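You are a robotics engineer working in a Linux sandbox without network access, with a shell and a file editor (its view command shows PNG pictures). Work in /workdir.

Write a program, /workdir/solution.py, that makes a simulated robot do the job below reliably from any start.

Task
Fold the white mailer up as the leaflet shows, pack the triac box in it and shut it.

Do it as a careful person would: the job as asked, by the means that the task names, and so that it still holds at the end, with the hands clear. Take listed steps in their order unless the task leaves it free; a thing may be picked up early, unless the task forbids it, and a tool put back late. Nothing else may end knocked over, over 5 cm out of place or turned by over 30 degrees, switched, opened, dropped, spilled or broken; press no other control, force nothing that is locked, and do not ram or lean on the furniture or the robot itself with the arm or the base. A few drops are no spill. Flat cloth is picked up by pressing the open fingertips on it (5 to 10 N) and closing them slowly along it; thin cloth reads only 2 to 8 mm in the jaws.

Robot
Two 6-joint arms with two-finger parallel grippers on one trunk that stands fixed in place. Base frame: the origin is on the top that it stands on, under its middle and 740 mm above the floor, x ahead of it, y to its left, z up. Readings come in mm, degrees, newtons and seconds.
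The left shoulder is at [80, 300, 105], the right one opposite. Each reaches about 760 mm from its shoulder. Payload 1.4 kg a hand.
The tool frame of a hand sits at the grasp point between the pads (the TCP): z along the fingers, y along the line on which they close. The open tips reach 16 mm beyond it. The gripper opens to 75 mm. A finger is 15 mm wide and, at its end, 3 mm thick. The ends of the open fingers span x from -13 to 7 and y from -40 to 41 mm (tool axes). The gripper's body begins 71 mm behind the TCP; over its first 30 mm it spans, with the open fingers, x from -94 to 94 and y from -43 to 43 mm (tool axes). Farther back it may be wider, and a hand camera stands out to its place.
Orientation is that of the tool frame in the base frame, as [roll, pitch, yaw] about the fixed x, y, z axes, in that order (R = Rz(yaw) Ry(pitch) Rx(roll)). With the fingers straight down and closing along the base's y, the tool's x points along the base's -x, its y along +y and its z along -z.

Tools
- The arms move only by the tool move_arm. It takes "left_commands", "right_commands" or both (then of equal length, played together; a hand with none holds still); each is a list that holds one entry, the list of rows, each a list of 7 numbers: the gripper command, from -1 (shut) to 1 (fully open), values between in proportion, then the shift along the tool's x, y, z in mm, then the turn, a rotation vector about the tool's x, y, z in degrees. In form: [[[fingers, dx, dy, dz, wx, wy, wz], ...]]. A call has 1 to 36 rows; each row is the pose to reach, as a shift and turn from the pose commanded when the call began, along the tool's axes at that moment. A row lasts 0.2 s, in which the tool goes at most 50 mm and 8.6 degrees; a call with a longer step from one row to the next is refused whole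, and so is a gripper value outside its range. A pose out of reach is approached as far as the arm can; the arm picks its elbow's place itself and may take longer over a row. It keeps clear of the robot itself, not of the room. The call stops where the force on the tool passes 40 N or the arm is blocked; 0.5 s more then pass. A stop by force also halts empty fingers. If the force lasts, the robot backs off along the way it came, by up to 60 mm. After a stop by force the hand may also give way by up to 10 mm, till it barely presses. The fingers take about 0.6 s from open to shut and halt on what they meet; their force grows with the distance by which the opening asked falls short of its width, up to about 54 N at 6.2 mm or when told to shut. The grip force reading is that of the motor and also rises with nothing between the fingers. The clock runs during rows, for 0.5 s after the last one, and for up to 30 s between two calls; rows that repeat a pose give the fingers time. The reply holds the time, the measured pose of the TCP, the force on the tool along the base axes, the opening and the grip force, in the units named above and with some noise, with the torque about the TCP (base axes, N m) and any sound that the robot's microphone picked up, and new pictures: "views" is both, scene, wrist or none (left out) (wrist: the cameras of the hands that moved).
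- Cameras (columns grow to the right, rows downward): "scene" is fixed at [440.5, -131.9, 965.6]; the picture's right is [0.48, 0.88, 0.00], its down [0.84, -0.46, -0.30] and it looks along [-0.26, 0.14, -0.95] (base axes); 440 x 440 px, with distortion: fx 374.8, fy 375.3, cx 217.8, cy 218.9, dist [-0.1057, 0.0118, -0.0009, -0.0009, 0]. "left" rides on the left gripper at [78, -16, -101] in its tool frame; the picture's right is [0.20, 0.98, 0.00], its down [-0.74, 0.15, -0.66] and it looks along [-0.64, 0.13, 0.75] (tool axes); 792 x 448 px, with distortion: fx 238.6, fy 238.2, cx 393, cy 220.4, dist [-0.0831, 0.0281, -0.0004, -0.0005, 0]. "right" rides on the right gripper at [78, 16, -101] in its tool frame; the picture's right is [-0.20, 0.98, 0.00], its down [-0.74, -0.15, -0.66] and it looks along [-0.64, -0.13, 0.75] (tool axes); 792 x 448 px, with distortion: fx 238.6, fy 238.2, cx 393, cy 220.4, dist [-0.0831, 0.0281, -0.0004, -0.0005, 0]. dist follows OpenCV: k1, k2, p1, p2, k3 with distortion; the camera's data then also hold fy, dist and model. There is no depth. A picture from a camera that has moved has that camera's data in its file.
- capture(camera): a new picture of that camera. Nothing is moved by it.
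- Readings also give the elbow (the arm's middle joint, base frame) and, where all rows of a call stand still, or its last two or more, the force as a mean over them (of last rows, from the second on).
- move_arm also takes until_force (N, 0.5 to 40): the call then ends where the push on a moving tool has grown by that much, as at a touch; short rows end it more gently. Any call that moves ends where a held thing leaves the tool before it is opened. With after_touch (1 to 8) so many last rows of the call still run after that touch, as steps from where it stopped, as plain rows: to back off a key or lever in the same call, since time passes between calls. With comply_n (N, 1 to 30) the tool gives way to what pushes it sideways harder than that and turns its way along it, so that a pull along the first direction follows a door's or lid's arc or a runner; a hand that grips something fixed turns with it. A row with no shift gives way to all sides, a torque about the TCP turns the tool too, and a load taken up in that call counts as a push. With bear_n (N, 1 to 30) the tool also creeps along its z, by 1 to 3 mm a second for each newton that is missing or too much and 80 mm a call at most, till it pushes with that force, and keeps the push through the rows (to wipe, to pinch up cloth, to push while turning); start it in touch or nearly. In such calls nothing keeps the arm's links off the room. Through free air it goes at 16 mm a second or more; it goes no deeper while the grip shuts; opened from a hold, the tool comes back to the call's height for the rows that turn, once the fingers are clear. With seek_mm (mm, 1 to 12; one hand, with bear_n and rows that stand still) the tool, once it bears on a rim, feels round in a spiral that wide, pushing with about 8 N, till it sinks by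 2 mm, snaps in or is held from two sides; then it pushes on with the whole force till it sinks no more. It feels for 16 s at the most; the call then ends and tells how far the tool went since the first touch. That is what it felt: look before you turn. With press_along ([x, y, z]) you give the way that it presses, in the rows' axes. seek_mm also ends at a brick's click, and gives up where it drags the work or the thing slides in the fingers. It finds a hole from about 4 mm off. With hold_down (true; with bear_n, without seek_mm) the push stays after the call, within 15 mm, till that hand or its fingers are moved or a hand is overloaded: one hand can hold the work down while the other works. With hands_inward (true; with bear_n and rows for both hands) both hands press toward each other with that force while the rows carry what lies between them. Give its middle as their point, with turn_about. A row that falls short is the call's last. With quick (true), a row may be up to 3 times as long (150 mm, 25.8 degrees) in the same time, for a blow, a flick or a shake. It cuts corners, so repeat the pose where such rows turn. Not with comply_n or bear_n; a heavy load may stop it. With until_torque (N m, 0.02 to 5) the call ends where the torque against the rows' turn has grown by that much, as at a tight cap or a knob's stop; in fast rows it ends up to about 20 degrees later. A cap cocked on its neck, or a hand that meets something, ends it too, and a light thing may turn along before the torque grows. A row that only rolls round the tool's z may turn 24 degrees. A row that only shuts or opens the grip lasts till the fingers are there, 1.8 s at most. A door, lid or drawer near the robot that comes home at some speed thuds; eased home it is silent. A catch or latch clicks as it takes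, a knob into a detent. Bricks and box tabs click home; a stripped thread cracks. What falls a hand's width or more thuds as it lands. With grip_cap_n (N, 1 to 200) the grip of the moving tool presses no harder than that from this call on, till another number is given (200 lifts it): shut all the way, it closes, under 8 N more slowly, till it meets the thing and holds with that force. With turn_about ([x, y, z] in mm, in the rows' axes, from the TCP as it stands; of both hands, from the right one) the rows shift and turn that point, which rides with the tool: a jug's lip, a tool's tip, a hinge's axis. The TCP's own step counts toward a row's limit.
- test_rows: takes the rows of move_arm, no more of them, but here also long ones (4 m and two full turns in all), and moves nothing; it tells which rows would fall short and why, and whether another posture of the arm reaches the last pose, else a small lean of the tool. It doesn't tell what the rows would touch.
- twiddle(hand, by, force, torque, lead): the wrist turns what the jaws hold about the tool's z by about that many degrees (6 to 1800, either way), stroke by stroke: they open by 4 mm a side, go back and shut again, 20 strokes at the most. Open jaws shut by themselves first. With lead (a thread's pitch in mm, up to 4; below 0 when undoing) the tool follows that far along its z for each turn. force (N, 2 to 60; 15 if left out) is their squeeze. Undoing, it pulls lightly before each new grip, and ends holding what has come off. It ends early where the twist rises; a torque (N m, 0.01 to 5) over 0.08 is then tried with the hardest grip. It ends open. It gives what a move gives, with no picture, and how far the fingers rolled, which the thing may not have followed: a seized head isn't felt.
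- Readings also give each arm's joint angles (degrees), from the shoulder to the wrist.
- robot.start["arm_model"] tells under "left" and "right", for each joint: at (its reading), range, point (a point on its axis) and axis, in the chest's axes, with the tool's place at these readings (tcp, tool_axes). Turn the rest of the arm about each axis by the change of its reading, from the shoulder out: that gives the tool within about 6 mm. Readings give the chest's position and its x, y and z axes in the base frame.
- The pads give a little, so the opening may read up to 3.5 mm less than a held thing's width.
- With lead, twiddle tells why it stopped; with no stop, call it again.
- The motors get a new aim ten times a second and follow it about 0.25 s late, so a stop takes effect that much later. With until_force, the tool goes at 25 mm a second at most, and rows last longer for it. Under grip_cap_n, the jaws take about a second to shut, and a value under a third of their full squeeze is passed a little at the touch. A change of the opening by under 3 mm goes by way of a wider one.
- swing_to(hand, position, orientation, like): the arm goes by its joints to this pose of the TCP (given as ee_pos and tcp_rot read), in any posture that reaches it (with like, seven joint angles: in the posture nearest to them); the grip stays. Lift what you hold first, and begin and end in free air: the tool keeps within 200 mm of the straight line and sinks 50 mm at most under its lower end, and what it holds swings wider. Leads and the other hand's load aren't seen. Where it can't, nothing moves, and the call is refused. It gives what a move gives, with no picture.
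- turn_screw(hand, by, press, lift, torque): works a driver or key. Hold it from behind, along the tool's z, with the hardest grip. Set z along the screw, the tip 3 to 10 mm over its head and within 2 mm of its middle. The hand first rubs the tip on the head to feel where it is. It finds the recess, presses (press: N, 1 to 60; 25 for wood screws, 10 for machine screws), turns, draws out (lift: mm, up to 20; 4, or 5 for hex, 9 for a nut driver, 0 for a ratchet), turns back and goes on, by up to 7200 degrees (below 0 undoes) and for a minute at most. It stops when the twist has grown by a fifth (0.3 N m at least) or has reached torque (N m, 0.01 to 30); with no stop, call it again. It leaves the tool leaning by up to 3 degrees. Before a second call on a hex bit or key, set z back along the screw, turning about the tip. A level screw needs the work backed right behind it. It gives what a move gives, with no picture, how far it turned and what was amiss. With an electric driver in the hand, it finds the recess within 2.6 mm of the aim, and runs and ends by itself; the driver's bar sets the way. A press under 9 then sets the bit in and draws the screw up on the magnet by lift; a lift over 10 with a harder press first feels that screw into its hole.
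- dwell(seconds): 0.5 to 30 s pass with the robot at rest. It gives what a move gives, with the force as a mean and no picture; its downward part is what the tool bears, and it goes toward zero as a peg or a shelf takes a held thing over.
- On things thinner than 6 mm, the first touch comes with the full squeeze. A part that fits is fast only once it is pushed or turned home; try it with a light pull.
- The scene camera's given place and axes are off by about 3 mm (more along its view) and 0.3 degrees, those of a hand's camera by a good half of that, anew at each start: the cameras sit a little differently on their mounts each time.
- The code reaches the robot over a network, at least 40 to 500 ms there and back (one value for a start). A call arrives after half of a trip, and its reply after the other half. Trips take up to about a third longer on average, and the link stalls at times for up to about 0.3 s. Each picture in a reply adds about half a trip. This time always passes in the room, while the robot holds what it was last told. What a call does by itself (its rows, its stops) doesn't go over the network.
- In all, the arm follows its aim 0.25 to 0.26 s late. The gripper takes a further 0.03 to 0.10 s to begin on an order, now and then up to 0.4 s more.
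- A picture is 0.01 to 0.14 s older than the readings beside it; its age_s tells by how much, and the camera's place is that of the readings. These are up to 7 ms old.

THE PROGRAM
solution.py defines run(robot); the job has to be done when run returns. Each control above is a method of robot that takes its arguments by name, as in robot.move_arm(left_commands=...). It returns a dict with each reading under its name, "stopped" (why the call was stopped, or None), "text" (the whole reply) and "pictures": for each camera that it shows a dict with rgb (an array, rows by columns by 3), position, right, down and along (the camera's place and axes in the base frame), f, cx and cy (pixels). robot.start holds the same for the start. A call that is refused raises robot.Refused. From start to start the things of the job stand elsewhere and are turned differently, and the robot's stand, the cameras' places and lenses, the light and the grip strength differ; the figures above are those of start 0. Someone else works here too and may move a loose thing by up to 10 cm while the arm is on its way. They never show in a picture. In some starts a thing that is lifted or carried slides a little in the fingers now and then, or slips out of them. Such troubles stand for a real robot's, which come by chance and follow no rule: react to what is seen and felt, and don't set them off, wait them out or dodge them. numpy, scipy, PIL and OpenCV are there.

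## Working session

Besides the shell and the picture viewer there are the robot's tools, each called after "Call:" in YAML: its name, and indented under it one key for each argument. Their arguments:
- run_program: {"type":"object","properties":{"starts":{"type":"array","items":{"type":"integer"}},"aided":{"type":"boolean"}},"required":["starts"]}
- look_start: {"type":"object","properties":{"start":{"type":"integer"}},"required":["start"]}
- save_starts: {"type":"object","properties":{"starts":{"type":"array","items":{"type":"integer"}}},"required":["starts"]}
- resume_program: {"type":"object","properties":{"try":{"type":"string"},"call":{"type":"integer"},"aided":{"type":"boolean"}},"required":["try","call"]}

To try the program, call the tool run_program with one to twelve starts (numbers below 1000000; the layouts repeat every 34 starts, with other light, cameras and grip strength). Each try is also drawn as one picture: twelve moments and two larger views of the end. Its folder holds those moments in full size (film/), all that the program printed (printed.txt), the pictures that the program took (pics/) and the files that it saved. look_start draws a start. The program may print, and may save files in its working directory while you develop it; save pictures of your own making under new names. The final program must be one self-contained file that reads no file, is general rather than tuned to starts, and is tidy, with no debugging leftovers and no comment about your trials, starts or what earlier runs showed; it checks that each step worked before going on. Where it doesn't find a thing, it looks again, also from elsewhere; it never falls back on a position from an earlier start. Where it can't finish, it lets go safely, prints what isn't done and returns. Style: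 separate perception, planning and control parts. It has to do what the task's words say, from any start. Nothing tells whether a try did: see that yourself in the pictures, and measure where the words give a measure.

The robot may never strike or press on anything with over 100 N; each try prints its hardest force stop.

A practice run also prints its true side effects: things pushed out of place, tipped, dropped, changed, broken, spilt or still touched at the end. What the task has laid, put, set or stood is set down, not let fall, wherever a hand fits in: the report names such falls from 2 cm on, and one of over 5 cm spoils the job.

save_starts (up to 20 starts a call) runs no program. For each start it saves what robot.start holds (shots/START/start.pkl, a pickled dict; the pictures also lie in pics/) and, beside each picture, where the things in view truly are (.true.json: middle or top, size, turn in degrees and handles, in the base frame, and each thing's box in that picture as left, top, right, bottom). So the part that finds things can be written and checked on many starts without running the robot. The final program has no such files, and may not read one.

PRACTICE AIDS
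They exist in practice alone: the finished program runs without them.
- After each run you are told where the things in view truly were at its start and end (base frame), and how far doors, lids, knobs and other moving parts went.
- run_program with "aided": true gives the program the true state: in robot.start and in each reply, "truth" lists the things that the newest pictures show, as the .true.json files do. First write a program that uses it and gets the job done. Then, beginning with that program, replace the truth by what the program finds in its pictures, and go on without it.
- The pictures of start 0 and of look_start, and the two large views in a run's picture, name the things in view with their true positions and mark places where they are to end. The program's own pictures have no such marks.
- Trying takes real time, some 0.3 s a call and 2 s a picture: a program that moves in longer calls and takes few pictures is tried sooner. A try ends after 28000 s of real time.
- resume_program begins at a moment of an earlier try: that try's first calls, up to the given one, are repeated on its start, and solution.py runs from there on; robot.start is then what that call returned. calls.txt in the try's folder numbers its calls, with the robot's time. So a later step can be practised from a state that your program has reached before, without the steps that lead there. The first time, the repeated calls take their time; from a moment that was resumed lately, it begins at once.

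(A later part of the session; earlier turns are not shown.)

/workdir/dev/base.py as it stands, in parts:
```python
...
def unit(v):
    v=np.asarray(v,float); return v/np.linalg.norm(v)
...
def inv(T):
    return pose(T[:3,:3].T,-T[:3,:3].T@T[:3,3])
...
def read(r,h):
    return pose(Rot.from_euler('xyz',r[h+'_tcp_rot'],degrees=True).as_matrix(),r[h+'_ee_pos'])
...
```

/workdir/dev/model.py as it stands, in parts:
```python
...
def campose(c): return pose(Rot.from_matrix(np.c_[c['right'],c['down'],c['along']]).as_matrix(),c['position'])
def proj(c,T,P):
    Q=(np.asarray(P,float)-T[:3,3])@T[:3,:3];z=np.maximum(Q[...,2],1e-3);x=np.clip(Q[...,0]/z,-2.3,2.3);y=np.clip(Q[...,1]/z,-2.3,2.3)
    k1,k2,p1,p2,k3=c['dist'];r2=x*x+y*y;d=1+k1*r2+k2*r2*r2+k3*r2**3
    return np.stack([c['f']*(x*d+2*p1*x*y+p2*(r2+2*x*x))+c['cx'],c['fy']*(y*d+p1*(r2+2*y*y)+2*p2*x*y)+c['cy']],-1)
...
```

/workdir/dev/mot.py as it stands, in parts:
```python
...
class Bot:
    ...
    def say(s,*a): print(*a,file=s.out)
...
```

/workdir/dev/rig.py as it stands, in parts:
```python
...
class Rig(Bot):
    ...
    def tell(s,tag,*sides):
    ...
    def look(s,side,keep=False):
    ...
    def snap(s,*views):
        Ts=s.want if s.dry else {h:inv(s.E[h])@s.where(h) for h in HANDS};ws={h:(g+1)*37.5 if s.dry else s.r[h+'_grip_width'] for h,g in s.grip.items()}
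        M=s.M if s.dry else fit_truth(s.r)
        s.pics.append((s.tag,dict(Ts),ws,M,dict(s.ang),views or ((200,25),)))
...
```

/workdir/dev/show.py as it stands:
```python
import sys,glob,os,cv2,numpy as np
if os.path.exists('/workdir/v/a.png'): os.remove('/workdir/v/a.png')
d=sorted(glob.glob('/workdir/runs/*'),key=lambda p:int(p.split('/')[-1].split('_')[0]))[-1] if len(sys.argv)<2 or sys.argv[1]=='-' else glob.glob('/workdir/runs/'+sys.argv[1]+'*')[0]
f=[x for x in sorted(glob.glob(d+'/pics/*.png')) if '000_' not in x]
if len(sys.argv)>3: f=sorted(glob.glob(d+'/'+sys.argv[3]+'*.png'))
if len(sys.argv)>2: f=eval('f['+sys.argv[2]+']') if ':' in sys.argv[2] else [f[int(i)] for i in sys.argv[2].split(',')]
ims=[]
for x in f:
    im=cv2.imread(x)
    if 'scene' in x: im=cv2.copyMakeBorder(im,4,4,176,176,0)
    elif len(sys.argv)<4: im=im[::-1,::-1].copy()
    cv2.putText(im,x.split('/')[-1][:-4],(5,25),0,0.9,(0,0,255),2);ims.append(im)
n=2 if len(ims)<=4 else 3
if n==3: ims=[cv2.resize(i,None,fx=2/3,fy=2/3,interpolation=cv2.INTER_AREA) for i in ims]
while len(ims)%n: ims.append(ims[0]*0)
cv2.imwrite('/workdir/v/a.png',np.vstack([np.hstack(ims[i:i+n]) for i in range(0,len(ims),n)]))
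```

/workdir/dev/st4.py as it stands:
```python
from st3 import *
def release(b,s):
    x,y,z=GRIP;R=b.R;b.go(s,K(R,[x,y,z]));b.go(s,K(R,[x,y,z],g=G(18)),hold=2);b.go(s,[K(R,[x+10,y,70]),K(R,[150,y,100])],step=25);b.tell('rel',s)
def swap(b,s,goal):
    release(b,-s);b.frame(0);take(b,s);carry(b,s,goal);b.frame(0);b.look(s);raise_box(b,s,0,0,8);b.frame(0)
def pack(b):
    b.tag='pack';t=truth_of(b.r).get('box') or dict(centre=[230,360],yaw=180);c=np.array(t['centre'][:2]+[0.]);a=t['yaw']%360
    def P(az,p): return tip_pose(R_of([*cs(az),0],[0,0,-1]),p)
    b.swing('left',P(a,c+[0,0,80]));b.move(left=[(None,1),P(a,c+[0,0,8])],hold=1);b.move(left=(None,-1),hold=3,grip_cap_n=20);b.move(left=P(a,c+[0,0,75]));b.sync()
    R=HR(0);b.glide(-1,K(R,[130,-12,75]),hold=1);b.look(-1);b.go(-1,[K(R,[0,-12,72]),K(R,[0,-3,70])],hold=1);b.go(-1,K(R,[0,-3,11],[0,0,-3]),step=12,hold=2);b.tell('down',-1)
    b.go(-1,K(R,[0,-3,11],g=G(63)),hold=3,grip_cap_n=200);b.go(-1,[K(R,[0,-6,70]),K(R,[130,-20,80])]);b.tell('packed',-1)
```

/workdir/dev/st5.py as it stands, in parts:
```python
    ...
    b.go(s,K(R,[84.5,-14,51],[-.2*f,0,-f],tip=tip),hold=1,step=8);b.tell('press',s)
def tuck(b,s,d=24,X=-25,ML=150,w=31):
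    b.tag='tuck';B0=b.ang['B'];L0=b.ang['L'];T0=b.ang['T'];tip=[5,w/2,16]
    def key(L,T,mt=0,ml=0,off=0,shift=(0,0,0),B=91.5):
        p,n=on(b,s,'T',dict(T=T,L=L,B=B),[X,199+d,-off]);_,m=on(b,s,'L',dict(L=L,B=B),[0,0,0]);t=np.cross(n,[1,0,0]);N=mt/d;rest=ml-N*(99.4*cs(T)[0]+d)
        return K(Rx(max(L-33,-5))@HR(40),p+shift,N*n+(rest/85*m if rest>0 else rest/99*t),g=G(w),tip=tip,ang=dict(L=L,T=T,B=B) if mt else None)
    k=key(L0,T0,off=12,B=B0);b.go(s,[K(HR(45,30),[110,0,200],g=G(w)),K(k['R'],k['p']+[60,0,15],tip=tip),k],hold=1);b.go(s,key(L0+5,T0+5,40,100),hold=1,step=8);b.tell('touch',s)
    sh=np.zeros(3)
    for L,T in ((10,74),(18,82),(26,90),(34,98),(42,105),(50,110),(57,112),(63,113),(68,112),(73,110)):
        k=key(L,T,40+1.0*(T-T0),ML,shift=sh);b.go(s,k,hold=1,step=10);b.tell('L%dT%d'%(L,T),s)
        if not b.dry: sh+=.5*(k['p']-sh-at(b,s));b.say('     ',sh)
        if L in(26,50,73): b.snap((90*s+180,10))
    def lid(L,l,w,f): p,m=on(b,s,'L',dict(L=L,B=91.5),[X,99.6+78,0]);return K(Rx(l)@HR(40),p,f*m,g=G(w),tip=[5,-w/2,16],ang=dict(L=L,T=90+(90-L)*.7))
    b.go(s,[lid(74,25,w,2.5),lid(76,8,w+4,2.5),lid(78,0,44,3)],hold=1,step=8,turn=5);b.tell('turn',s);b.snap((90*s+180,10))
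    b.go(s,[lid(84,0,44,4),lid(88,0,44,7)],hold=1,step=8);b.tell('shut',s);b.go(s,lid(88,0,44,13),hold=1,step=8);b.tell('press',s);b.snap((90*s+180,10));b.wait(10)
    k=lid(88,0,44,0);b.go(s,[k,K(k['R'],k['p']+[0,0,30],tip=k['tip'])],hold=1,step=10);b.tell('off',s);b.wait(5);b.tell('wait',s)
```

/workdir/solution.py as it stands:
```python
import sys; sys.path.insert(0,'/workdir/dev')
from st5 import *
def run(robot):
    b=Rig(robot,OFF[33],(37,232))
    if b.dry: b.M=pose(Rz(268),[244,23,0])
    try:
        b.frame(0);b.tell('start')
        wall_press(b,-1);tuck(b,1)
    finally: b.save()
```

```bash
cd /workdir; ./o
```

```text
03:52:10
start #232 M0,0,0°t0| F90 L-6 T61 lfe89 lbe90 rbe90 lo89 lt83 rt81 li96 ri98 lw99 rw101  
look left 200 344 [ 1.2  1.  -2.4]
touch #236 l[86 -14 54] e[2 0 3] F[3 1 7] w0 M0,0,0°t0| B83  
press #237 l[84 -13 56] e[-1 1 5] F[2 1 18] w0 M0,0,0°t0|  
touch #239 r[-27 30 159] e[-2 1 -2] F[-3 2 3] w30 M0,0,0°t0| B89 L4 T72 lt92 li88  
L10T74#240 r[-28 8 150] e[-3 2 -1] F[-1 2 3] w30 M0,0,0°t0| B92 L13 T76  
      [ 1.4 -0.9  0.3]
L18T82#241 r[-29 -3 143] e[-5 5 2] F[0 1 4] w30 M0,0,0°t0| L19 T81  
      [ 3.2 -3.  -1. ]
L26T90#242 r[-28 -14 132] e[-6 7 5] F[-1 1 4] w31 M0,0,0°t0| L26 T86 lt93 li86  
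      [ 4.7 -4.8 -3.2]
L34T98#243 r[-27 -26 117] e[-7 5 6] F[-1 0 3] w31 M0,0,0°t0| L38  
      [ 5.6 -4.7 -4.4]
L42T105#244 r[-27 -36 103] e[-7 1 5] F[-1 -1 4] w31 M0,0,0°t0| L48  
      [ 6.4 -2.7 -4.9]
L50T110#245 r[-27 -43 89] e[-8 -4 5] F[-1 -2 3] w31 M0,0,0°t0| L57  
      [ 7.3  0.5 -4.7]
L57T112#246 r[-27 -46 76] e[-9 -7 3] F[-2 -3 3] w31 M0,0,0°t0| L65 T90  
      [ 8.3  3.7 -3.8]
L63T113#247 r[-27 -48 67] e[-10 -9 3] F[-1 -4 4] w31 M0,0,0°t0| L70  
      [ 9.2  6.6 -3.2]
L68T112#248 r[-27 -50 60] e[-11 -13 3] F[0 -5 4] w31 M0,0,0°t0| F92 L74  
      [ 9.9  9.6 -3.2]
L73T110#249 r[-27 -51 56] e[-12 -16 7] F[4 -9 8] w31 M0,0,0°t0| L75 T88  
      [11.1 12.6 -5.1]
turn #250 r[-23 -26 61] e[2 1 -5] F[1 0 0] w44 M0,0,0°t0| L85 T60  
shut #251 r[-24 -26 60] e[1 1 9] F[1 -2 11] w44 M1,0,0°t0| T44  
press #252 r[-26 -27 61] e[-1 1 10] F[1 -2 17] w44 M1,0,0°t0| L86 T39  
off #254 r[-24 -25 80] e[1 3 -2] F[0 0 0] w44 M1,0,0°t0| L71 T48  
wait #255 r[-25 -25 80] e[0 3 -1] F[0 1 0] w44 M1,0,0°t0|  
```

```bash
cd /workdir; python - <<'E'
s=open('dev/st5.py').read()
a=s.index('def tuck');e=s.index('    def lid(')
s=s[:a]+'''def tuck(b,s,d=26,X=-25,ML=130,w=35):
    b.tag='tuck';B0=b.ang['B'];L0=b.ang['L'];T0=b.ang['T'];tip=[5,w/2,16]
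    def key(L,T,mt=0,ml=0,off=0,extra=(0,0),B=91.5):
        p,n=on(b,s,'T',dict(T=T,L=L,B=B),[X,199+d,-off]);_,m=on(b,s,'L',dict(L=L,B=B),[0,0,0]);t=np.cross(n,[1,0,0]);N=mt/d;rest=ml-N*(99.4*cs(T)[0]+d)
        r=unit((p-[0,50.3,49.6])*[0,1,1])
        return K(Rx(max(L-33,-5))@HR(40),p,N*n+(rest/85*m if rest>0 else rest/99*t)-extra[0]*r+extra[1]*np.cross([1,0,0],r),g=G(w),tip=tip,ang=dict(L=L,T=T,B=B) if mt else None)
    def pol(p): return np.array([np.hypot(p[1]-50.3,p[2]-49.6),np.degrees(np.arctan2(50.3-p[1],p[2]-49.6))])
    k=key(L0,T0,off=12,B=B0);b.go(s,[K(HR(45,30),[110,0,200],g=G(w)),K(k['R'],k['p']+[60,0,15],tip=tip)],hold=1);b.look(s)
    b.go(s,k,hold=1);b.go(s,key(L0+5,T0+5,40,100),hold=1,step=8);b.tell('touch',s)
    ex=np.zeros(2)
    for L,T in ((10,76),(18,86),(26,96),(34,106),(41,113),(47,116),(52,117),(57,117),(63,116),(68,114),(73,110)):
        k=key(L,T,40+1.2*(T-T0),ML,extra=ex);b.go(s,k,hold=1,step=10);b.tell('L%dT%d'%(L,T),s)
        if L==41: b.look(s)
        if not b.dry: e=pol(at(b,s))-pol(k['p']);ex=np.clip(ex+e*[.25,-.15],[-2,-2],[7,2]);b.say('     ',e,ex)
        if L in(26,52,73): b.snap((90*s+180,10))
'''+s[e:]
open('dev/st5.py','w').write(s)
E
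python dev/dry.py 33
```

```text
L41T113 [-25 -33  91] r.fing[T+7]
```

Call:
resume_program:
  try: "037_start33"
  call: 232
  aided: true

```text
start 33: the program ran to its end; ended at 629 s after 27 calls; force stops 0; side effects: mailer left roll is still touched; picture: runs/041_start33/film.png
truly, at the start (base frame, mm): white mailer middle [252.0, -7.0, 2.0], turned 89.0 degrees; triac box middle [228.0, 252.0, 14.0], turned -118.0 degrees; white mailer inside top [248.0, -7.0, 3.0], turned 89.0 degrees; white mailer right inner wall middle [256.0, 159.0, 2.0], turned to 0.0 degrees (shut 90.0, open 0.0); white mailer left inner wall middle [248.0, -174.0, 2.0], turned to 0.0 degrees (shut 90.0, open 0.0); white mailer left front ear middle [324.0, -116.0, 2.0], turned to -0.0 degrees (shut 90.0, open 0.0); white mailer right front ear middle [329.0, 98.0, 2.0], turned to -0.0 degrees (shut 90.0, open 0.0); white mailer left wall top middle [249.0, -147.0, 2.0], turned to -0.0 degrees (shut 90.0, open 0.0); white mailer right wall top middle [256.0, 132.0, 2.0], turned to 0.0 degrees (shut 90.0, open 0.0); white mailer left outer wall middle [249.0, -120.0, 2.0], turned to -0.0 degrees (shut 90.0, open 0.0); white mailer right outer wall middle [255.0, 105.0, 2.0], turned to -0.0 degrees (shut 90.0, open 0.0); white mailer left back ear middle [175.0, -112.0, 2.0], turned to 0.0 degrees (shut 90.0, open 0.0); white mailer right back ear middle [181.0, 102.0, 2.0], turned to 0.0 degrees (shut 90.0, open 0.0); white mailer front wall middle [327.0, -9.0, 2.0], turned to 0.0 degrees (shut 90.0, open 0.0); white mailer right lid wing middle [104.0, 91.0, 2.0], turned to 0.0 degrees (shut 90.0, open 0.0); white mailer left lid wing middle [99.0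, -98.0, 2.0], turned to 0.0 degrees (shut 90.0, open 0.0)
truly, at the end (base frame, mm): white mailer middle [255.0, 32.0, 2.0], turned -88.0 degrees; triac box middle [249.0, 24.0, 17.0], turned 92.0 degrees; white mailer inside top [259.0, 32.0, 3.0], turned -88.0 degrees; white mailer left wall top middle [252.0, 117.0, 49.0], turned to 94.1 degrees (shut 90.0, open 0.0); white mailer left lid wing middle [252.0, 106.0, 31.0], turned to 99.3 degrees (shut 90.0, open 0.0); white mailer left outer wall middle [251.0, 120.0, 26.0], turned to 90.5 degrees (shut 90.0, open 0.0); white mailer left inner wall middle [252.0, 113.0, 26.0], turned to 85.2 degrees (shut 90.0, open 0.0); white mailer lid middle [255.0, 32.0, 47.0], turned to 90.8 degrees (shut 90.0, open 0.0); white mailer front wall middle [202.0, 30.0, 25.0], turned to 86.5 degrees (shut 90.0, open 0.0); white mailer tuck flap middle [206.0, 30.0, 25.0], turned to 88.6 degrees (shut 90.0, open 0.0); white mailer back wall middle [306.0, 34.0, 26.0], turned to 91.6 degrees (shut 90.0, open 0.0); white mailer right lid wing middle [258.0, -41.0, 31.0], turned to 100.9 degrees (shut 90.0, open 0.0); white mailer right wall top middle [258.0, -53.0, 50.0], turned to 81.2 degrees (shut 90.0, open 0.0); white mailer right inner wall middle [258.0, -49.0, 27.0], turned to 97.8 degrees (shut 90.0, open 0.0); white mailer right outer wall middle [258.0, -56.0, 26.0], turned to 89.5 degrees (shut 90.0, open 0.0); white mailer right back ear middle [287.0, -52.0, 24.0], turned to 89.4 degrees (shut 90.0, open 0.0)
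truly, parts that move: white mailer right inner wall turns from 90 (shut) to 0 (open) degrees: 0 at the start, 0 to 98 on the way, 97.8 at the end; white mailer left inner wall turns from 90 (shut) to 0 (open) degrees: 0 at the start, 0 to 96.5 on the way, 85.2 at the end; white mailer left front ear turns from 90 (shut) to 0 (open) degrees: -0 at the start, -0 to 90.6 on the way, 90.6 at the end; white mailer right front ear turns from 90 (shut) to 0 (open) degrees: -0 at the start, -0 to -0 on the way, -0 at the end; white mailer left wall top turns from 90 (shut) to 0 (open) degrees: -0 at the start, -0 to 94.1 on the way, 94.1 at the end; white mailer right wall top turns from 90 (shut) to 0 (open) degrees: 0 at the start, 0 to 81.2 on the way, 81.2 at the end; white mailer left outer wall turns from 90 (shut) to 0 (open) degrees: -0 at the start, -0 to 90.5 on the way, 90.5 at the end; white mailer right outer wall turns from 90 (shut) to 0 (open) degrees: -0 at the start, -0 to 89.5 on the way, 89.5 at the end
```

```bash
cd /workdir; ./o; python dev/show.py - 0:9 fit
```

```text
03:55:26
start #232 M0,0,0°t0| F90 L-6 T61 lfe89 lbe90 rbe90 lo89 lt83 rt81 li96 ri98 lw99 rw101  
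look left 200 344 [ 1.2  1.  -2.4]
touch #236 l[86 -14 54] e[2 0 3] F[3 0 7] w0 M0,0,0°t0| B83  
press #237 l[83 -14 56] e[-1 0 5] F[2 1 18] w0 M0,0,0°t0| lt85 li94  
look right 93 112 [ 6.  -3.8 -2. ]
touch #241 r[-26 28 161] e[-1 1 0] F[1 1 1] w34 M0,0,0°t0| B92 L2 T67 lt94 li86  
L10T76#242 r[-27 5 152] e[-2 0 2] F[0 2 4] w34 M0,0,0°t0| L15 T74  
      [ 2.2 -0.7] [0.5 0.1]
L18T86#243 r[-27 -7 142] e[-2 1 4] F[0 0 4] w35 M0,0,0°t0| T95  
      [ 2.8 -1.5] [1.2 0.3]
L26T96#244 r[-28 -10 129] e[-3 8 4] F[0 0 4] w35 M0,0,0°t0| L18 T113 ro90  
      [-2.3 -5.1] [0.7 1.1]
L34T106#245 r[-28 -17 117] e[-3 8 6] F[-1 0 5] w35 M0,0,0°t0| L26 T119  
      [-1.5 -5.7] [0.3 2. ]
L41T113#246 r[-29 -20 102] e[-4 9 3] F[0 -1 5] w35 M0,0,0°t0| L34 T129  
look right 54 85 [6.1 2.5 2.6]
      [-10.7  -2. ] [-2.  2.]
L47T116#248 r[-24 -25 90] e[1 7 -1] F[-1 2 3] w35 M0,0,0°t0| L41  
      [-7.2 -1.5] [-2.  2.]
L52T117#249 r[-24 -29 83] e[1 7 -1] F[-1 1 3] w35 M0,0,0°t0| L46  
      [-6.5 -1.2] [-2.  2.]
L57T117#250 r[-24 -32 76] e[1 6 0] F[-2 0 3] w35 M0,0,0°t0| L52  
      [-5.9 -1.3] [-2.  2.]
L63T116#251 r[-23 -35 67] e[2 6 0] F[0 1 3] w35 M0,0,0°t0| L59  
      [-5.9 -0.9] [-2.  2.]
L68T114#252 r[-23 -36 59] e[2 6 1] F[-1 1 3] w35 M0,0,0°t0| L64 T127  
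      [-6.3 -0.8] [-2.  2.]
L73T110#253 r[-23 -38 53] e[2 7 3] F[-2 2 2] w35 M0,0,0°t0| L69  
      [-7.2 -1.8] [-2.  2.]
turn #254 r[-26 -24 64] e[-1 2 -1] F[0 0 1] w44 M0,0,0°t0| F87 L80 T96  
shut #255 r[-23 -28 51] e[2 0 -1] F[0 1 8] w44 M0,0,0°t0| L91 T88  
press #256 r[-25 -28 53] e[0 0 1] F[0 0 13] w44 M0,0,0°t0|  
off #258 r[-23 -27 77] e[2 1 -5] F[0 0 -2] w44 M1,0,0°t0|  
wait #259 r[-23 -27 77] e[2 1 -5] F[1 0 0] w44 M1,0,0°t0|  
```

View /workdir/v/a.png

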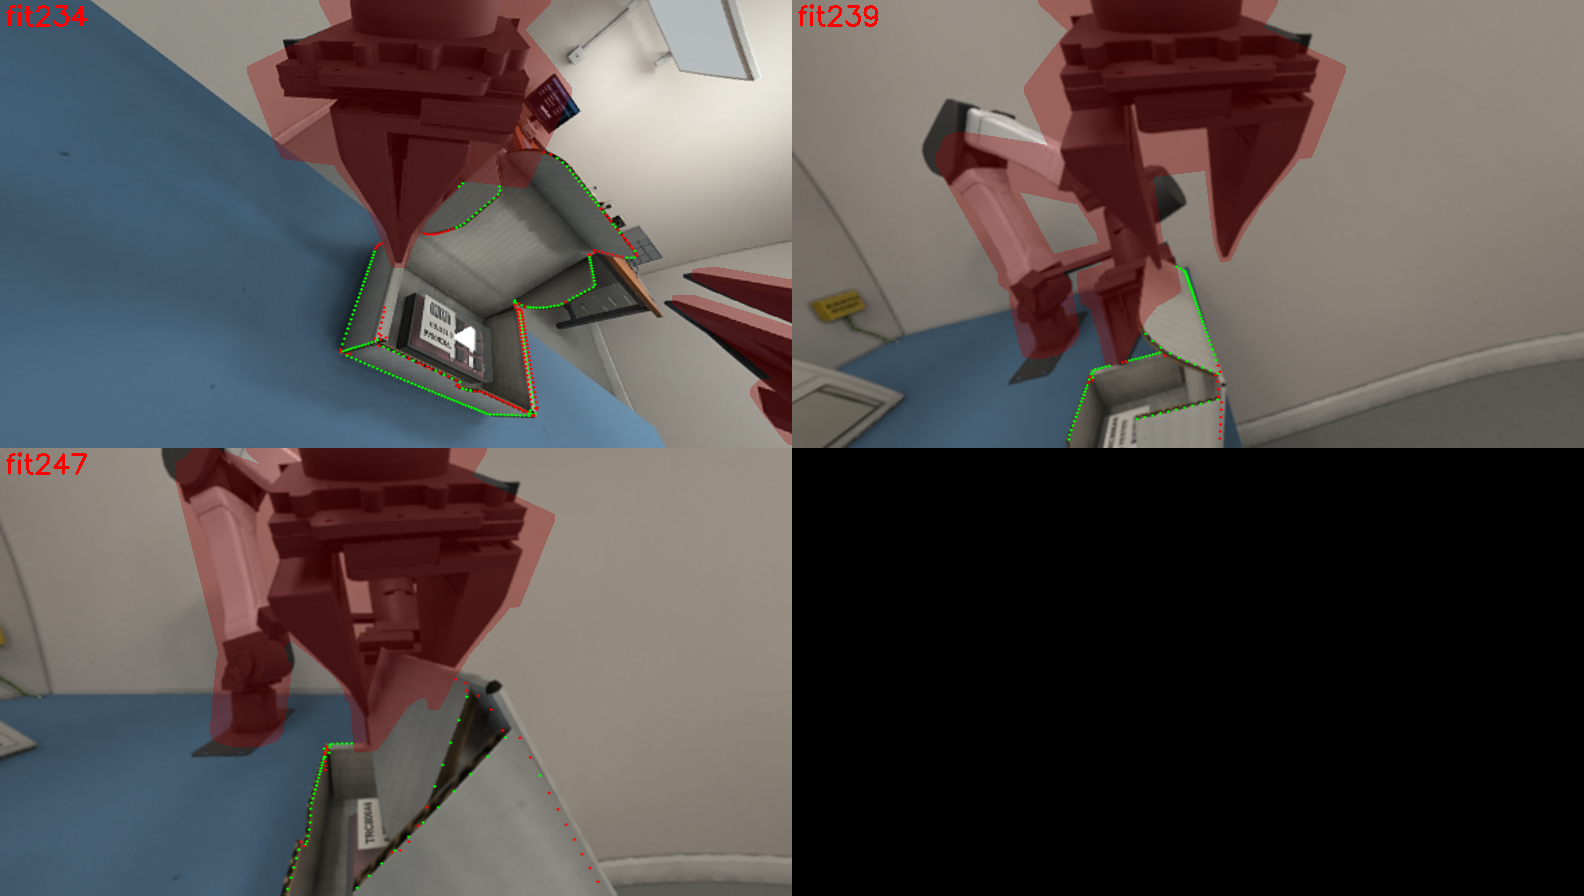

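```bash
cd /workdir; cp solution.py dev/sol_lid_aided.py; python - <<'E'
import sys; sys.path.insert(0,'/workdir/dev')
from model import *
import pickle
rows=[]
for n in (0,5,12,33):
    s=pickle.load(open(f'shots/{n}/start.pkl','rb'));ims=[]
    for h in ('left','right'):
        c=s['pictures'][h];T=inv(read(s,h))@campose(c);w=s[h+'_grip_width']
        if n==0: print(h,T,w,c['rgb'].shape,[k for k in c])
        im=cv2.resize(c['rgb'][130:330,260:530,::-1],None,fx=2.5,fy=2.5,interpolation=cv2.INTER_CUBIC)
        for sg in (1,-1):
            for x in (-7,5):
                for t in (0,2.3):
                    u=(proj(c,T,np.array([x,sg*(w/2+t),16.]))+.5-[260,130])*2.5-.5
                    cv2.circle(im,tuple((u*8).astype(int)),8,(0,0,255),-1,cv2.LINE_AA,3)
        ims.append(im[::2,::2] if 0 else im)
    rows.append(np.hstack(ims))
cv2.imwrite('v/a.png',np.vstack(rows[:3]))
E
```

```text
left [[   0.2   -0.7   -0.6   77.8]
 [   1.     0.2    0.1  -16. ]
 [   0.    -0.7    0.8 -101.1]
 [   0.     0.     0.     1. ]] 75.1 (448, 792, 3) ['position', 'right', 'down', 'along', 'f', 'cx', 'cy', 'fy', 'dist', 'model', 'age_s', 'rgb']
right [[  -0.2   -0.7   -0.6   77.8]
 [   1.    -0.2   -0.1   16.3]
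 [   0.    -0.7    0.8 -101.3]
 [   0.     0.     0.     1. ]] 74.8 (448, 792, 3) ['position', 'right', 'down', 'along', 'f', 'cx', 'cy', 'fy', 'dist', 'model', 'age_s', 'rgb']
```

View /workdir/v/a.png

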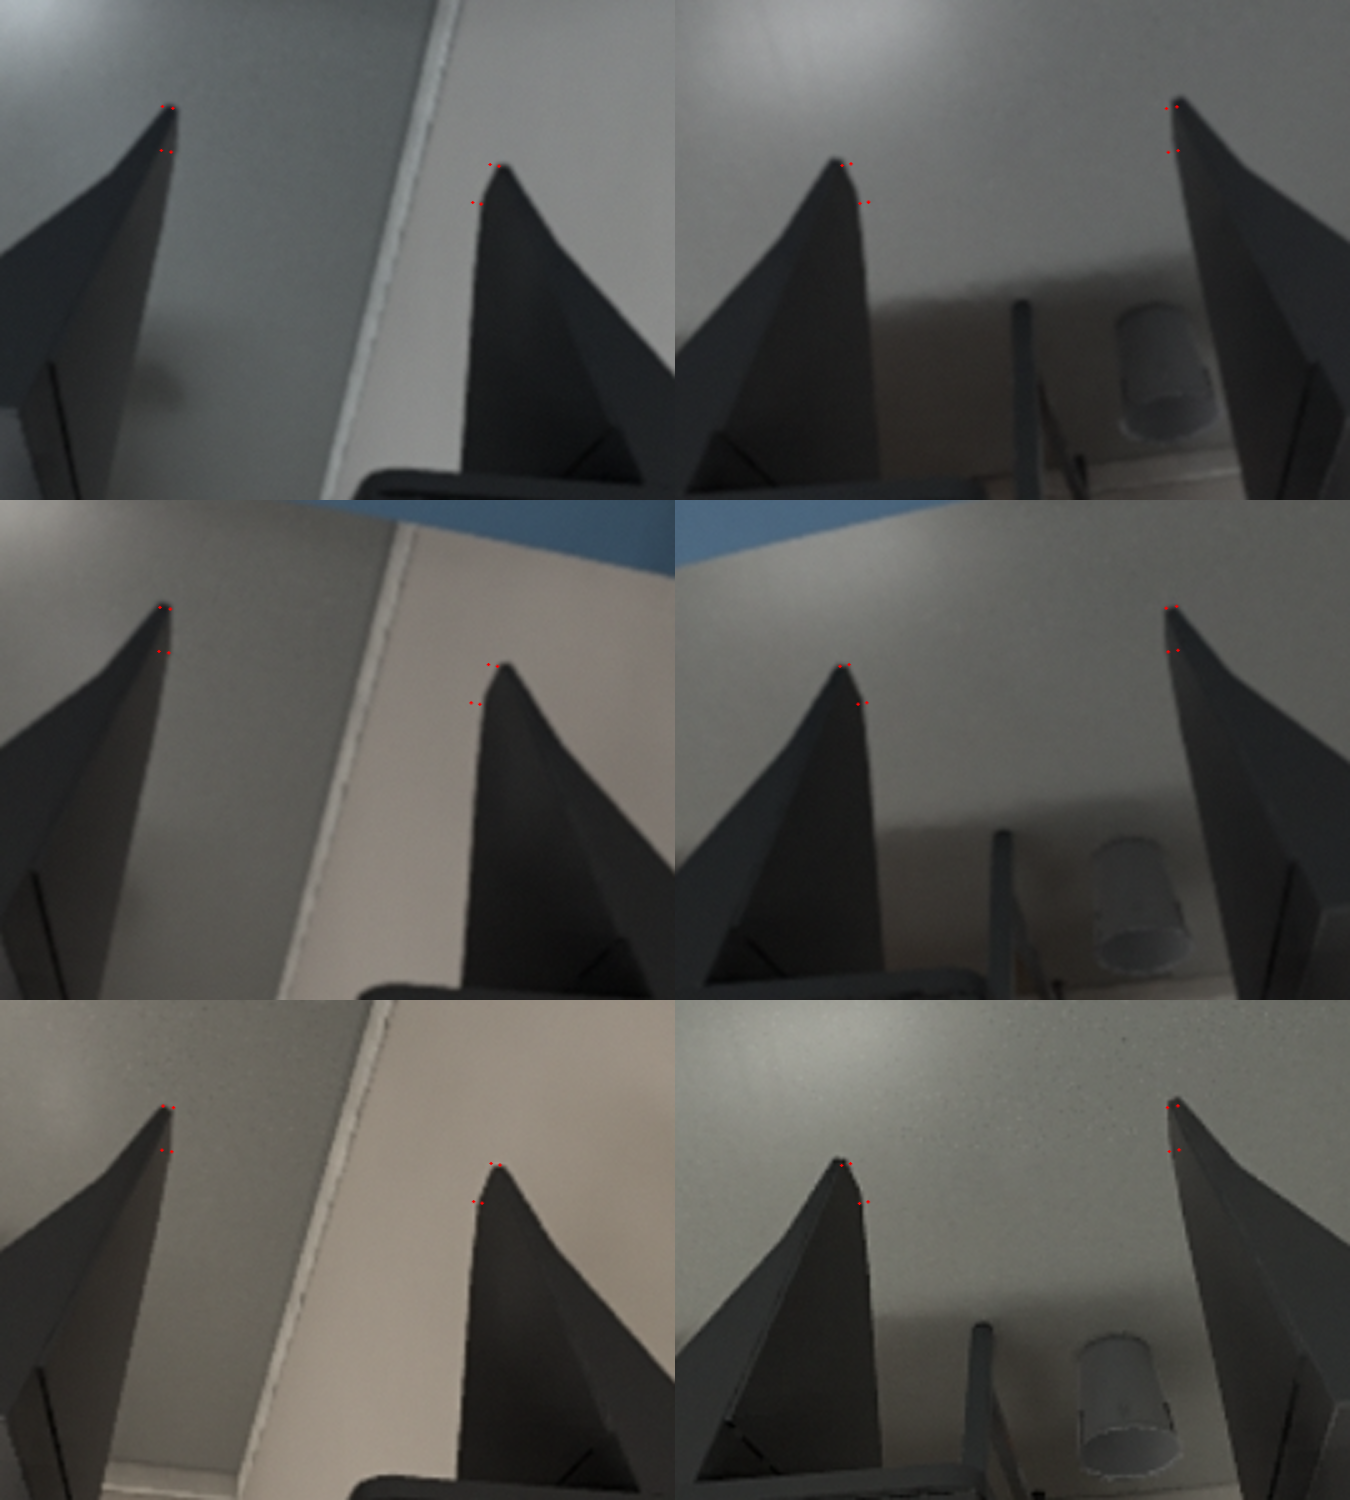

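```bash
cd /workdir; ls; ls dev; wc -l dev/*.py; cat dev/base.py dev/mot.py
```

```text
dev
o
pics
runs
shots
solution.py
start0
v
__pycache__
base.py
cal_008_start0_left.pkl
cal_008_start0_right.pkl
cal_008_start33_left.pkl
cal_008_start33_right.pkl
calib1.pkl
calib1.py
calib2.py
dry.py
env.py
env_S.pkl
geo.py
hist.py
kin.py
lay.py
model.py
mosaic.py
mot.py
portrait.py
rect.py
rig.py
show.py
snaps.py
sol_lid_aided.py
st0.py
st1.py
st2.py
st3.py
st4.py
st5.py
track.py
   68 dev/base.py
   18 dev/calib1.py
   36 dev/calib2.py
   29 dev/dry.py
   24 dev/env.py
   89 dev/geo.py
    7 dev/hist.py
   19 dev/kin.py
    7 dev/lay.py
   98 dev/model.py
   23 dev/mosaic.py
  107 dev/mot.py
   19 dev/portrait.py
   21 dev/rect.py
   92 dev/rig.py
   16 dev/show.py
   12 dev/snaps.py
    9 dev/sol_lid_aided.py
   29 dev/st0.py
   62 dev/st1.py
   33 dev/st2.py
   35 dev/st3.py
   11 dev/st4.py
   51 dev/st5.py
   95 dev/track.py
 1010 total
import numpy as np, cv2
from scipy.spatial.transform import Rotation as Rot
np.set_printoptions(precision=1,suppress=True,linewidth=170)
def unit(v):
    v=np.asarray(v,float); return v/np.linalg.norm(v)
def pose(R,p):
    T=np.eye(4);T[:3,:3]=R;T[:3,3]=p;return T
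def inv(T):
    return pose(T[:3,:3].T,-T[:3,:3].T@T[:3,3])
def rotv(v): return Rot.from_rotvec(np.asarray(v,float),degrees=True).as_matrix()
def R_of(x,z):
    z=unit(z);x=np.array(x,float);x=unit(x-z*(x@z))
    return np.c_[x,np.cross(z,x),z]
def turn(a,p,deg):
    R=rotv(np.asarray(a,float)*deg);p=np.asarray(p,float);return pose(R,p-R@p)
PTS=np.array([[60,0,64],[80,0,105],[80,0,369],[325,0,429],[399,0,429],[434,0,429.]])
Q0=np.array([0,0,90,0,90,0.])
LO=np.array([-148,-88,2,-88,2,-118.]);HI=np.array([173,118,175,88,178,118.])
def chain(side):
    s=1 if side=='left' else -1
    return PTS+[0,300*s,0],np.array([[0,0,-s],[0,1,0],[0,1,0],[0,1,0],[0,0,s],[-s,0,0.]]),pose([[0,0,1],[0,1,0],[-1,0,0]],[565.3,300*s,385])
def fk(side,q,links=False):
    P,A,T=chain(side);M=np.eye(4);L=[]
    for p,a,d in zip(P,A,np.asarray(q)-Q0):
        M=M@turn(a,p,d);L.append(M)
    return (M@T,L) if links else M@T
def ik(side,T):
    s=1 if side=='left' else -1
    R=T[:3,:3];w=T[:3,3]-166.3*R[:,2]-44*R[:,0]-[60,300*s,105]
    yaw=np.arctan2(w[1],w[0]);c,sn=np.cos(yaw),np.sin(yaw)
    Rl=np.array([[c,sn,0],[-sn,c,0],[0,0,1]])@R
    z=Rl[:,2];side_a=np.arcsin(np.clip(z[1],-1,1));pitch=np.arctan2(-z[2],z[0])
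    if pitch<-np.pi/2: pitch+=2*np.pi
    B=rotv([0,np.degrees(pitch),0])@rotv([0,0,np.degrees(side_a)])
    y=B.T@Rl[:,1];roll=np.arctan2(y[2],y[1])
    u=np.hypot(w[0],w[1])-20-74*np.cos(pitch);h=w[2]+74*np.sin(pitch)
    l1,l2=264,np.hypot(245,60);d=np.hypot(u,h)
    ce=(d*d-l1*l1-l2*l2)/(2*l1*l2)
    if abs(ce)>1: return np.full(6,np.nan)
    e=np.arccos(ce);q2=np.arctan2(u,h)-np.arctan2(l2*np.sin(e),l1+l2*np.cos(e))
    q3=e+np.arctan2(60,245)
    q4=pitch-(q2+q3-np.pi/2)
    return np.degrees([-s*yaw,q2,q3,q4,np.pi/2+s*side_a,-s*roll])
def margin(side,T):
    q=ik(side,T)
    return -999 if np.isnan(q).any() else min((q-LO).min(),(HI-q).min())
def read(r,h):
    return pose(Rot.from_euler('xyz',r[h+'_tcp_rot'],degrees=True).as_matrix(),r[h+'_ee_pos'])
def swing(robot,h,T):
    q=ik(h,T)
    return robot.swing_to(hand=h,position=[float(v) for v in T[:3,3]],orientation=[float(v) for v in Rot.from_matrix(T[:3,:3]).as_euler('xyz',degrees=True)])
CAM={'left':pose(np.array([[0.20,0.98,0],[-0.74,0.15,-0.66],[-0.64,0.13,0.75]]).T,[78,-16,-101]),
     'right':pose(np.array([[-0.20,0.98,0],[-0.74,-0.15,-0.66],[-0.64,-0.13,0.75]]).T,[78,16,-101])}
for k in CAM: CAM[k][:3,:3]=Rot.from_matrix(CAM[k][:3,:3]).as_matrix()
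if __name__=='__main__':
    import pickle
    s=pickle.load(open('/workdir/shots/0/start.pkl','rb'))
    for h in ('left','right'):
        print(ik(h,read(s,h)),s[h+'_joint angles'])
        q=np.array([30,10,100,40,70,50.]);print(ik(h,fk(h,q)))
    print(fk('left',[46.3, 2.0,100.5, 69.7, 98.0, 45.8]))
def jac(side,q,pt=None):
    P,A,_=chain(side);T,L=fk(side,q,True);J=np.zeros((6,6));pt=T[:3,3] if pt is None else pt
    for i in range(6):
        a=L[i][:3,:3]@A[i];p=L[i][:3,:3]@P[i]+L[i][:3,3]
        J[:3,i]=np.cross(a,pt-p);J[3:,i]=a
    return J
def joints(r,h): return np.delete(np.array(r[h+'_joint angles'],float),2)
from base import *
import pickle
HANDS=('left','right')
SHORT={'front wall':'F','back wall':'B','lid':'L','tuck flap':'T','left front ear':'lfe','right front ear':'rfe','left back ear':'lbe','right back ear':'rbe',
 'left outer wall':'lo','right outer wall':'ro','left wall top':'lt','right wall top':'rt','left inner wall':'li','right inner wall':'ri','left lid wing':'lw','right lid wing':'rw'}
def truth_of(r):
    out={}
    for t in r.get('truth',[]):
        n=t['name']
        if n=='white mailer': out['M']=t
        elif n=='triac box': out['box']=t
        elif n.startswith('white mailer ') and n[13:] in SHORT: out[SHORT[n[13:]]]=t
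    return out
def true_frame(r):
    t=truth_of(r)['M'];c=t['centre']
    return pose(rotv([0,0,t['yaw']]),[c[0],c[1],0])
def tstr(r):
    t=truth_of(r);s=''
    if 'M' in t: s+='M %s y%s t%s |'%([int(v) for v in t['M']['centre']],t['M']['yaw'],t['M']['tilt'])
    for k in SHORT.values():
        if k in t and abs(t[k]['now'])>0.5: s+=' %s%d'%(k,t[k]['now'])
    return s
def between(A,B,u):
    rv=Rot.from_matrix(A[:3,:3].T@B[:3,:3]).as_rotvec(degrees=True)
    return pose(A[:3,:3]@rotv(rv*u),A[:3,3]+(B[:3,3]-A[:3,3])*u)
def gap(A,B):
    return np.linalg.norm(A[:3,3]-B[:3,3]),np.degrees(Rot.from_matrix(A[:3,:3].T@B[:3,:3]).magnitude())
def shifted(T,d):
    T=T.copy();T[:3,3]+=d;return T
TIP=np.array([0,0,16.])
def tip_pose(R,p,tip=TIP): return pose(R,np.asarray(p,float)-R@tip)
class Bot:
    def __init__(s,robot,cmd=None,grip=None,off=None):
        s.robot=robot;s.r=robot.start;s.log=[]
        s.off=off or {h:np.zeros(6) for h in HANDS}
        s.out=open('out.txt','w',buffering=1)
        s.cmd=cmd or {h:s.where(h) for h in HANDS}
        s.grip=grip or {h:s.r[h+'_grip_width']/37.5-1 for h in HANDS}
        s.grip={h:float(np.clip(g,-1,1)) for h,g in s.grip.items()}
        s.F=np.eye(4)
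    def where(s,h):
        q=ik(h,read(s.r,h))+s.off[h]
        return fk(h,q-np.radians(np.nan_to_num(ik(h,s.cmd[h])-q))*STIFF*FLEX if hasattr(s,'cmd') else q)
    def motor(s,h,T):
        q=ik(h,T)-s.off[h]
        if np.isnan(q).any() or (q<LO).any() or (q>HI).any(): s.say('LIMIT',h,q)
        return fk(h,q)
    def say(s,*a): print(*a,file=s.out)
    def note(s,tag,hands=HANDS):
        r=s.r;Fi=inv(s.F);txt='%-7s #%d'%(tag,len(s.log))
        for h in hands:
            T=Fi@s.where(h);C=Fi@s.cmd[h]
            txt+=' %s tip%s cmd-%s F%s'%(h[0],T[:3,3]+T[:3,:3]@TIP,C[:3,3]+C[:3,:3]@TIP-T[:3,3]-T[:3,:3]@TIP,Fi[:3,:3]@np.array(r[h+'_force']))
        snd=[l for l in r['text'].split('\n') if 'sound' in l or 'heard' in l]
        s.say(txt,tstr(r),r['stopped'] or '',*snd)
    def swing(s,h,T):
        a=ik(h,s.cmd[h]);b=ik(h,T);n=int(abs(b-a).max()/6)+2
        return s.move(**{h:[fk(h,a+(b-a)*u) for u in np.linspace(0,1,n)[1:]]},step=45,turn=8.3)
    def shot(s,cam):
        r=s.robot.capture(camera=cam);s.log.append((dict(s.cmd),dict(s.r,pictures=r['pictures'],truth=r.get('truth',[]))));return r['pictures'][cam]
    def move(s,left=None,right=None,step=20,turn=7,hold=0,**kw):
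        """left/right: list of poses or (pose,grip); played together key by key"""
        keys={h:k for h,k in (('left',left),('right',right)) if k is not None}
        for h in keys:
            if not isinstance(keys[h],list): keys[h]=[keys[h]]
        n=max(len(k) for k in keys.values());rows={h:[] for h in keys};cur={h:(s.cmd[h],s.grip[h]) for h in keys}
        for i in range(n):
            nxt={}
            for h,k in keys.items():
                e=k[min(i,len(k)-1)];nxt[h]=e if isinstance(e,tuple) else (e,cur[h][1])
                if nxt[h][0] is None: nxt[h]=(cur[h][0],nxt[h][1])
            m=max(max(np.ceil(gap(cur[h][0],nxt[h][0])[0]/step-1e-6),np.ceil(gap(cur[h][0],nxt[h][0])[1]/turn-1e-6),1) for h in keys)
            for j in range(1,int(m)+1):
                for h in keys: rows[h].append((between(cur[h][0],nxt[h][0],j/m),cur[h][1]+(nxt[h][1]-cur[h][1])*j/m))
            cur=nxt
        for h in keys: rows[h]+=[rows[h][-1]]*hold
        N=len(next(iter(rows.values())))
        for a in range(0,N,36):
            args={}
            for h in keys:
                I=inv(s.motor(h,s.cmd[h]));L=[]
                for T,g in rows[h][a:a+36]:
                    D=I@s.motor(h,T);L.append([float(np.clip(g,-1,1))]+[float(v) for v in D[:3,3]]+[float(v) for v in Rot.from_matrix(D[:3,:3]).as_rotvec(degrees=True)])
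                args[h+'_commands']=[L]
            s.r=s.robot.move_arm(**args,**kw)
            open('replies.txt','a').write('#%d %s\n'%(getattr(s,'n',0)+len(s.log)+1,s.r.get('text','')))
            for h in keys:
                s.cmd[h],s.grip[h]=rows[h][min(a+36,N)-1]
                if s.r['stopped']: s.cmd[h]=fk(h,ik(h,read(s.r,h))+s.off[h])
            if 'force' in (s.r['stopped'] or ''): s.cmd={h:fk(h,ik(h,read(s.r,h))+s.off[h]) for h in HANDS}
            if 'out of reach' in s.r.get('text',''): s.say('REACH')
            s.log.append((dict(s.cmd),s.r))
            if s.r['stopped']: break
        return s.r
    def save(s): pickle.dump(s.log,open('log.pkl','wb'))
def hand_R(az,tilt,roll=0,lean=0):
    """fingers pointing down, tipped by tilt toward azimuth az; roll about the fingers"""
    return rotv([0,0,az])@rotv([0,-tilt,0])@rotv([lean,0,0])@np.diag([-1.,1,-1])@rotv([0,0,roll])

OFF={33:{'left':np.array([0.17,0.13,-0.06,0.72,2.03,0.33]),'right':np.array([-2.25,0.61,-0.03,1.87,-1.55,-1.66])},
     0:{'left':np.array([-1.88,2.23,-1.96,3.33,0.07,-6.01]),'right':np.array([2.98,-1.92,2.29,-4.24,0.55,5.12])}}
STIFF=np.array([80,80,80,10,10,10.])
FLEX=np.array([.06,.06,.06,1,1,1.])
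def loaded(h,T,F,tip=TIP,Mo=(0,0,0)):
    """pose to command so that the hand rests at T while it pushes with F at its tip"""
    q=ik(h,T);J=jac(h,q,T[:3,3]+T[:3,:3]@tip)
    return fk(h,q+J.T@np.r_[np.asarray(F)/1000,Mo]*(np.degrees(1/STIFF)+FLEX))
```

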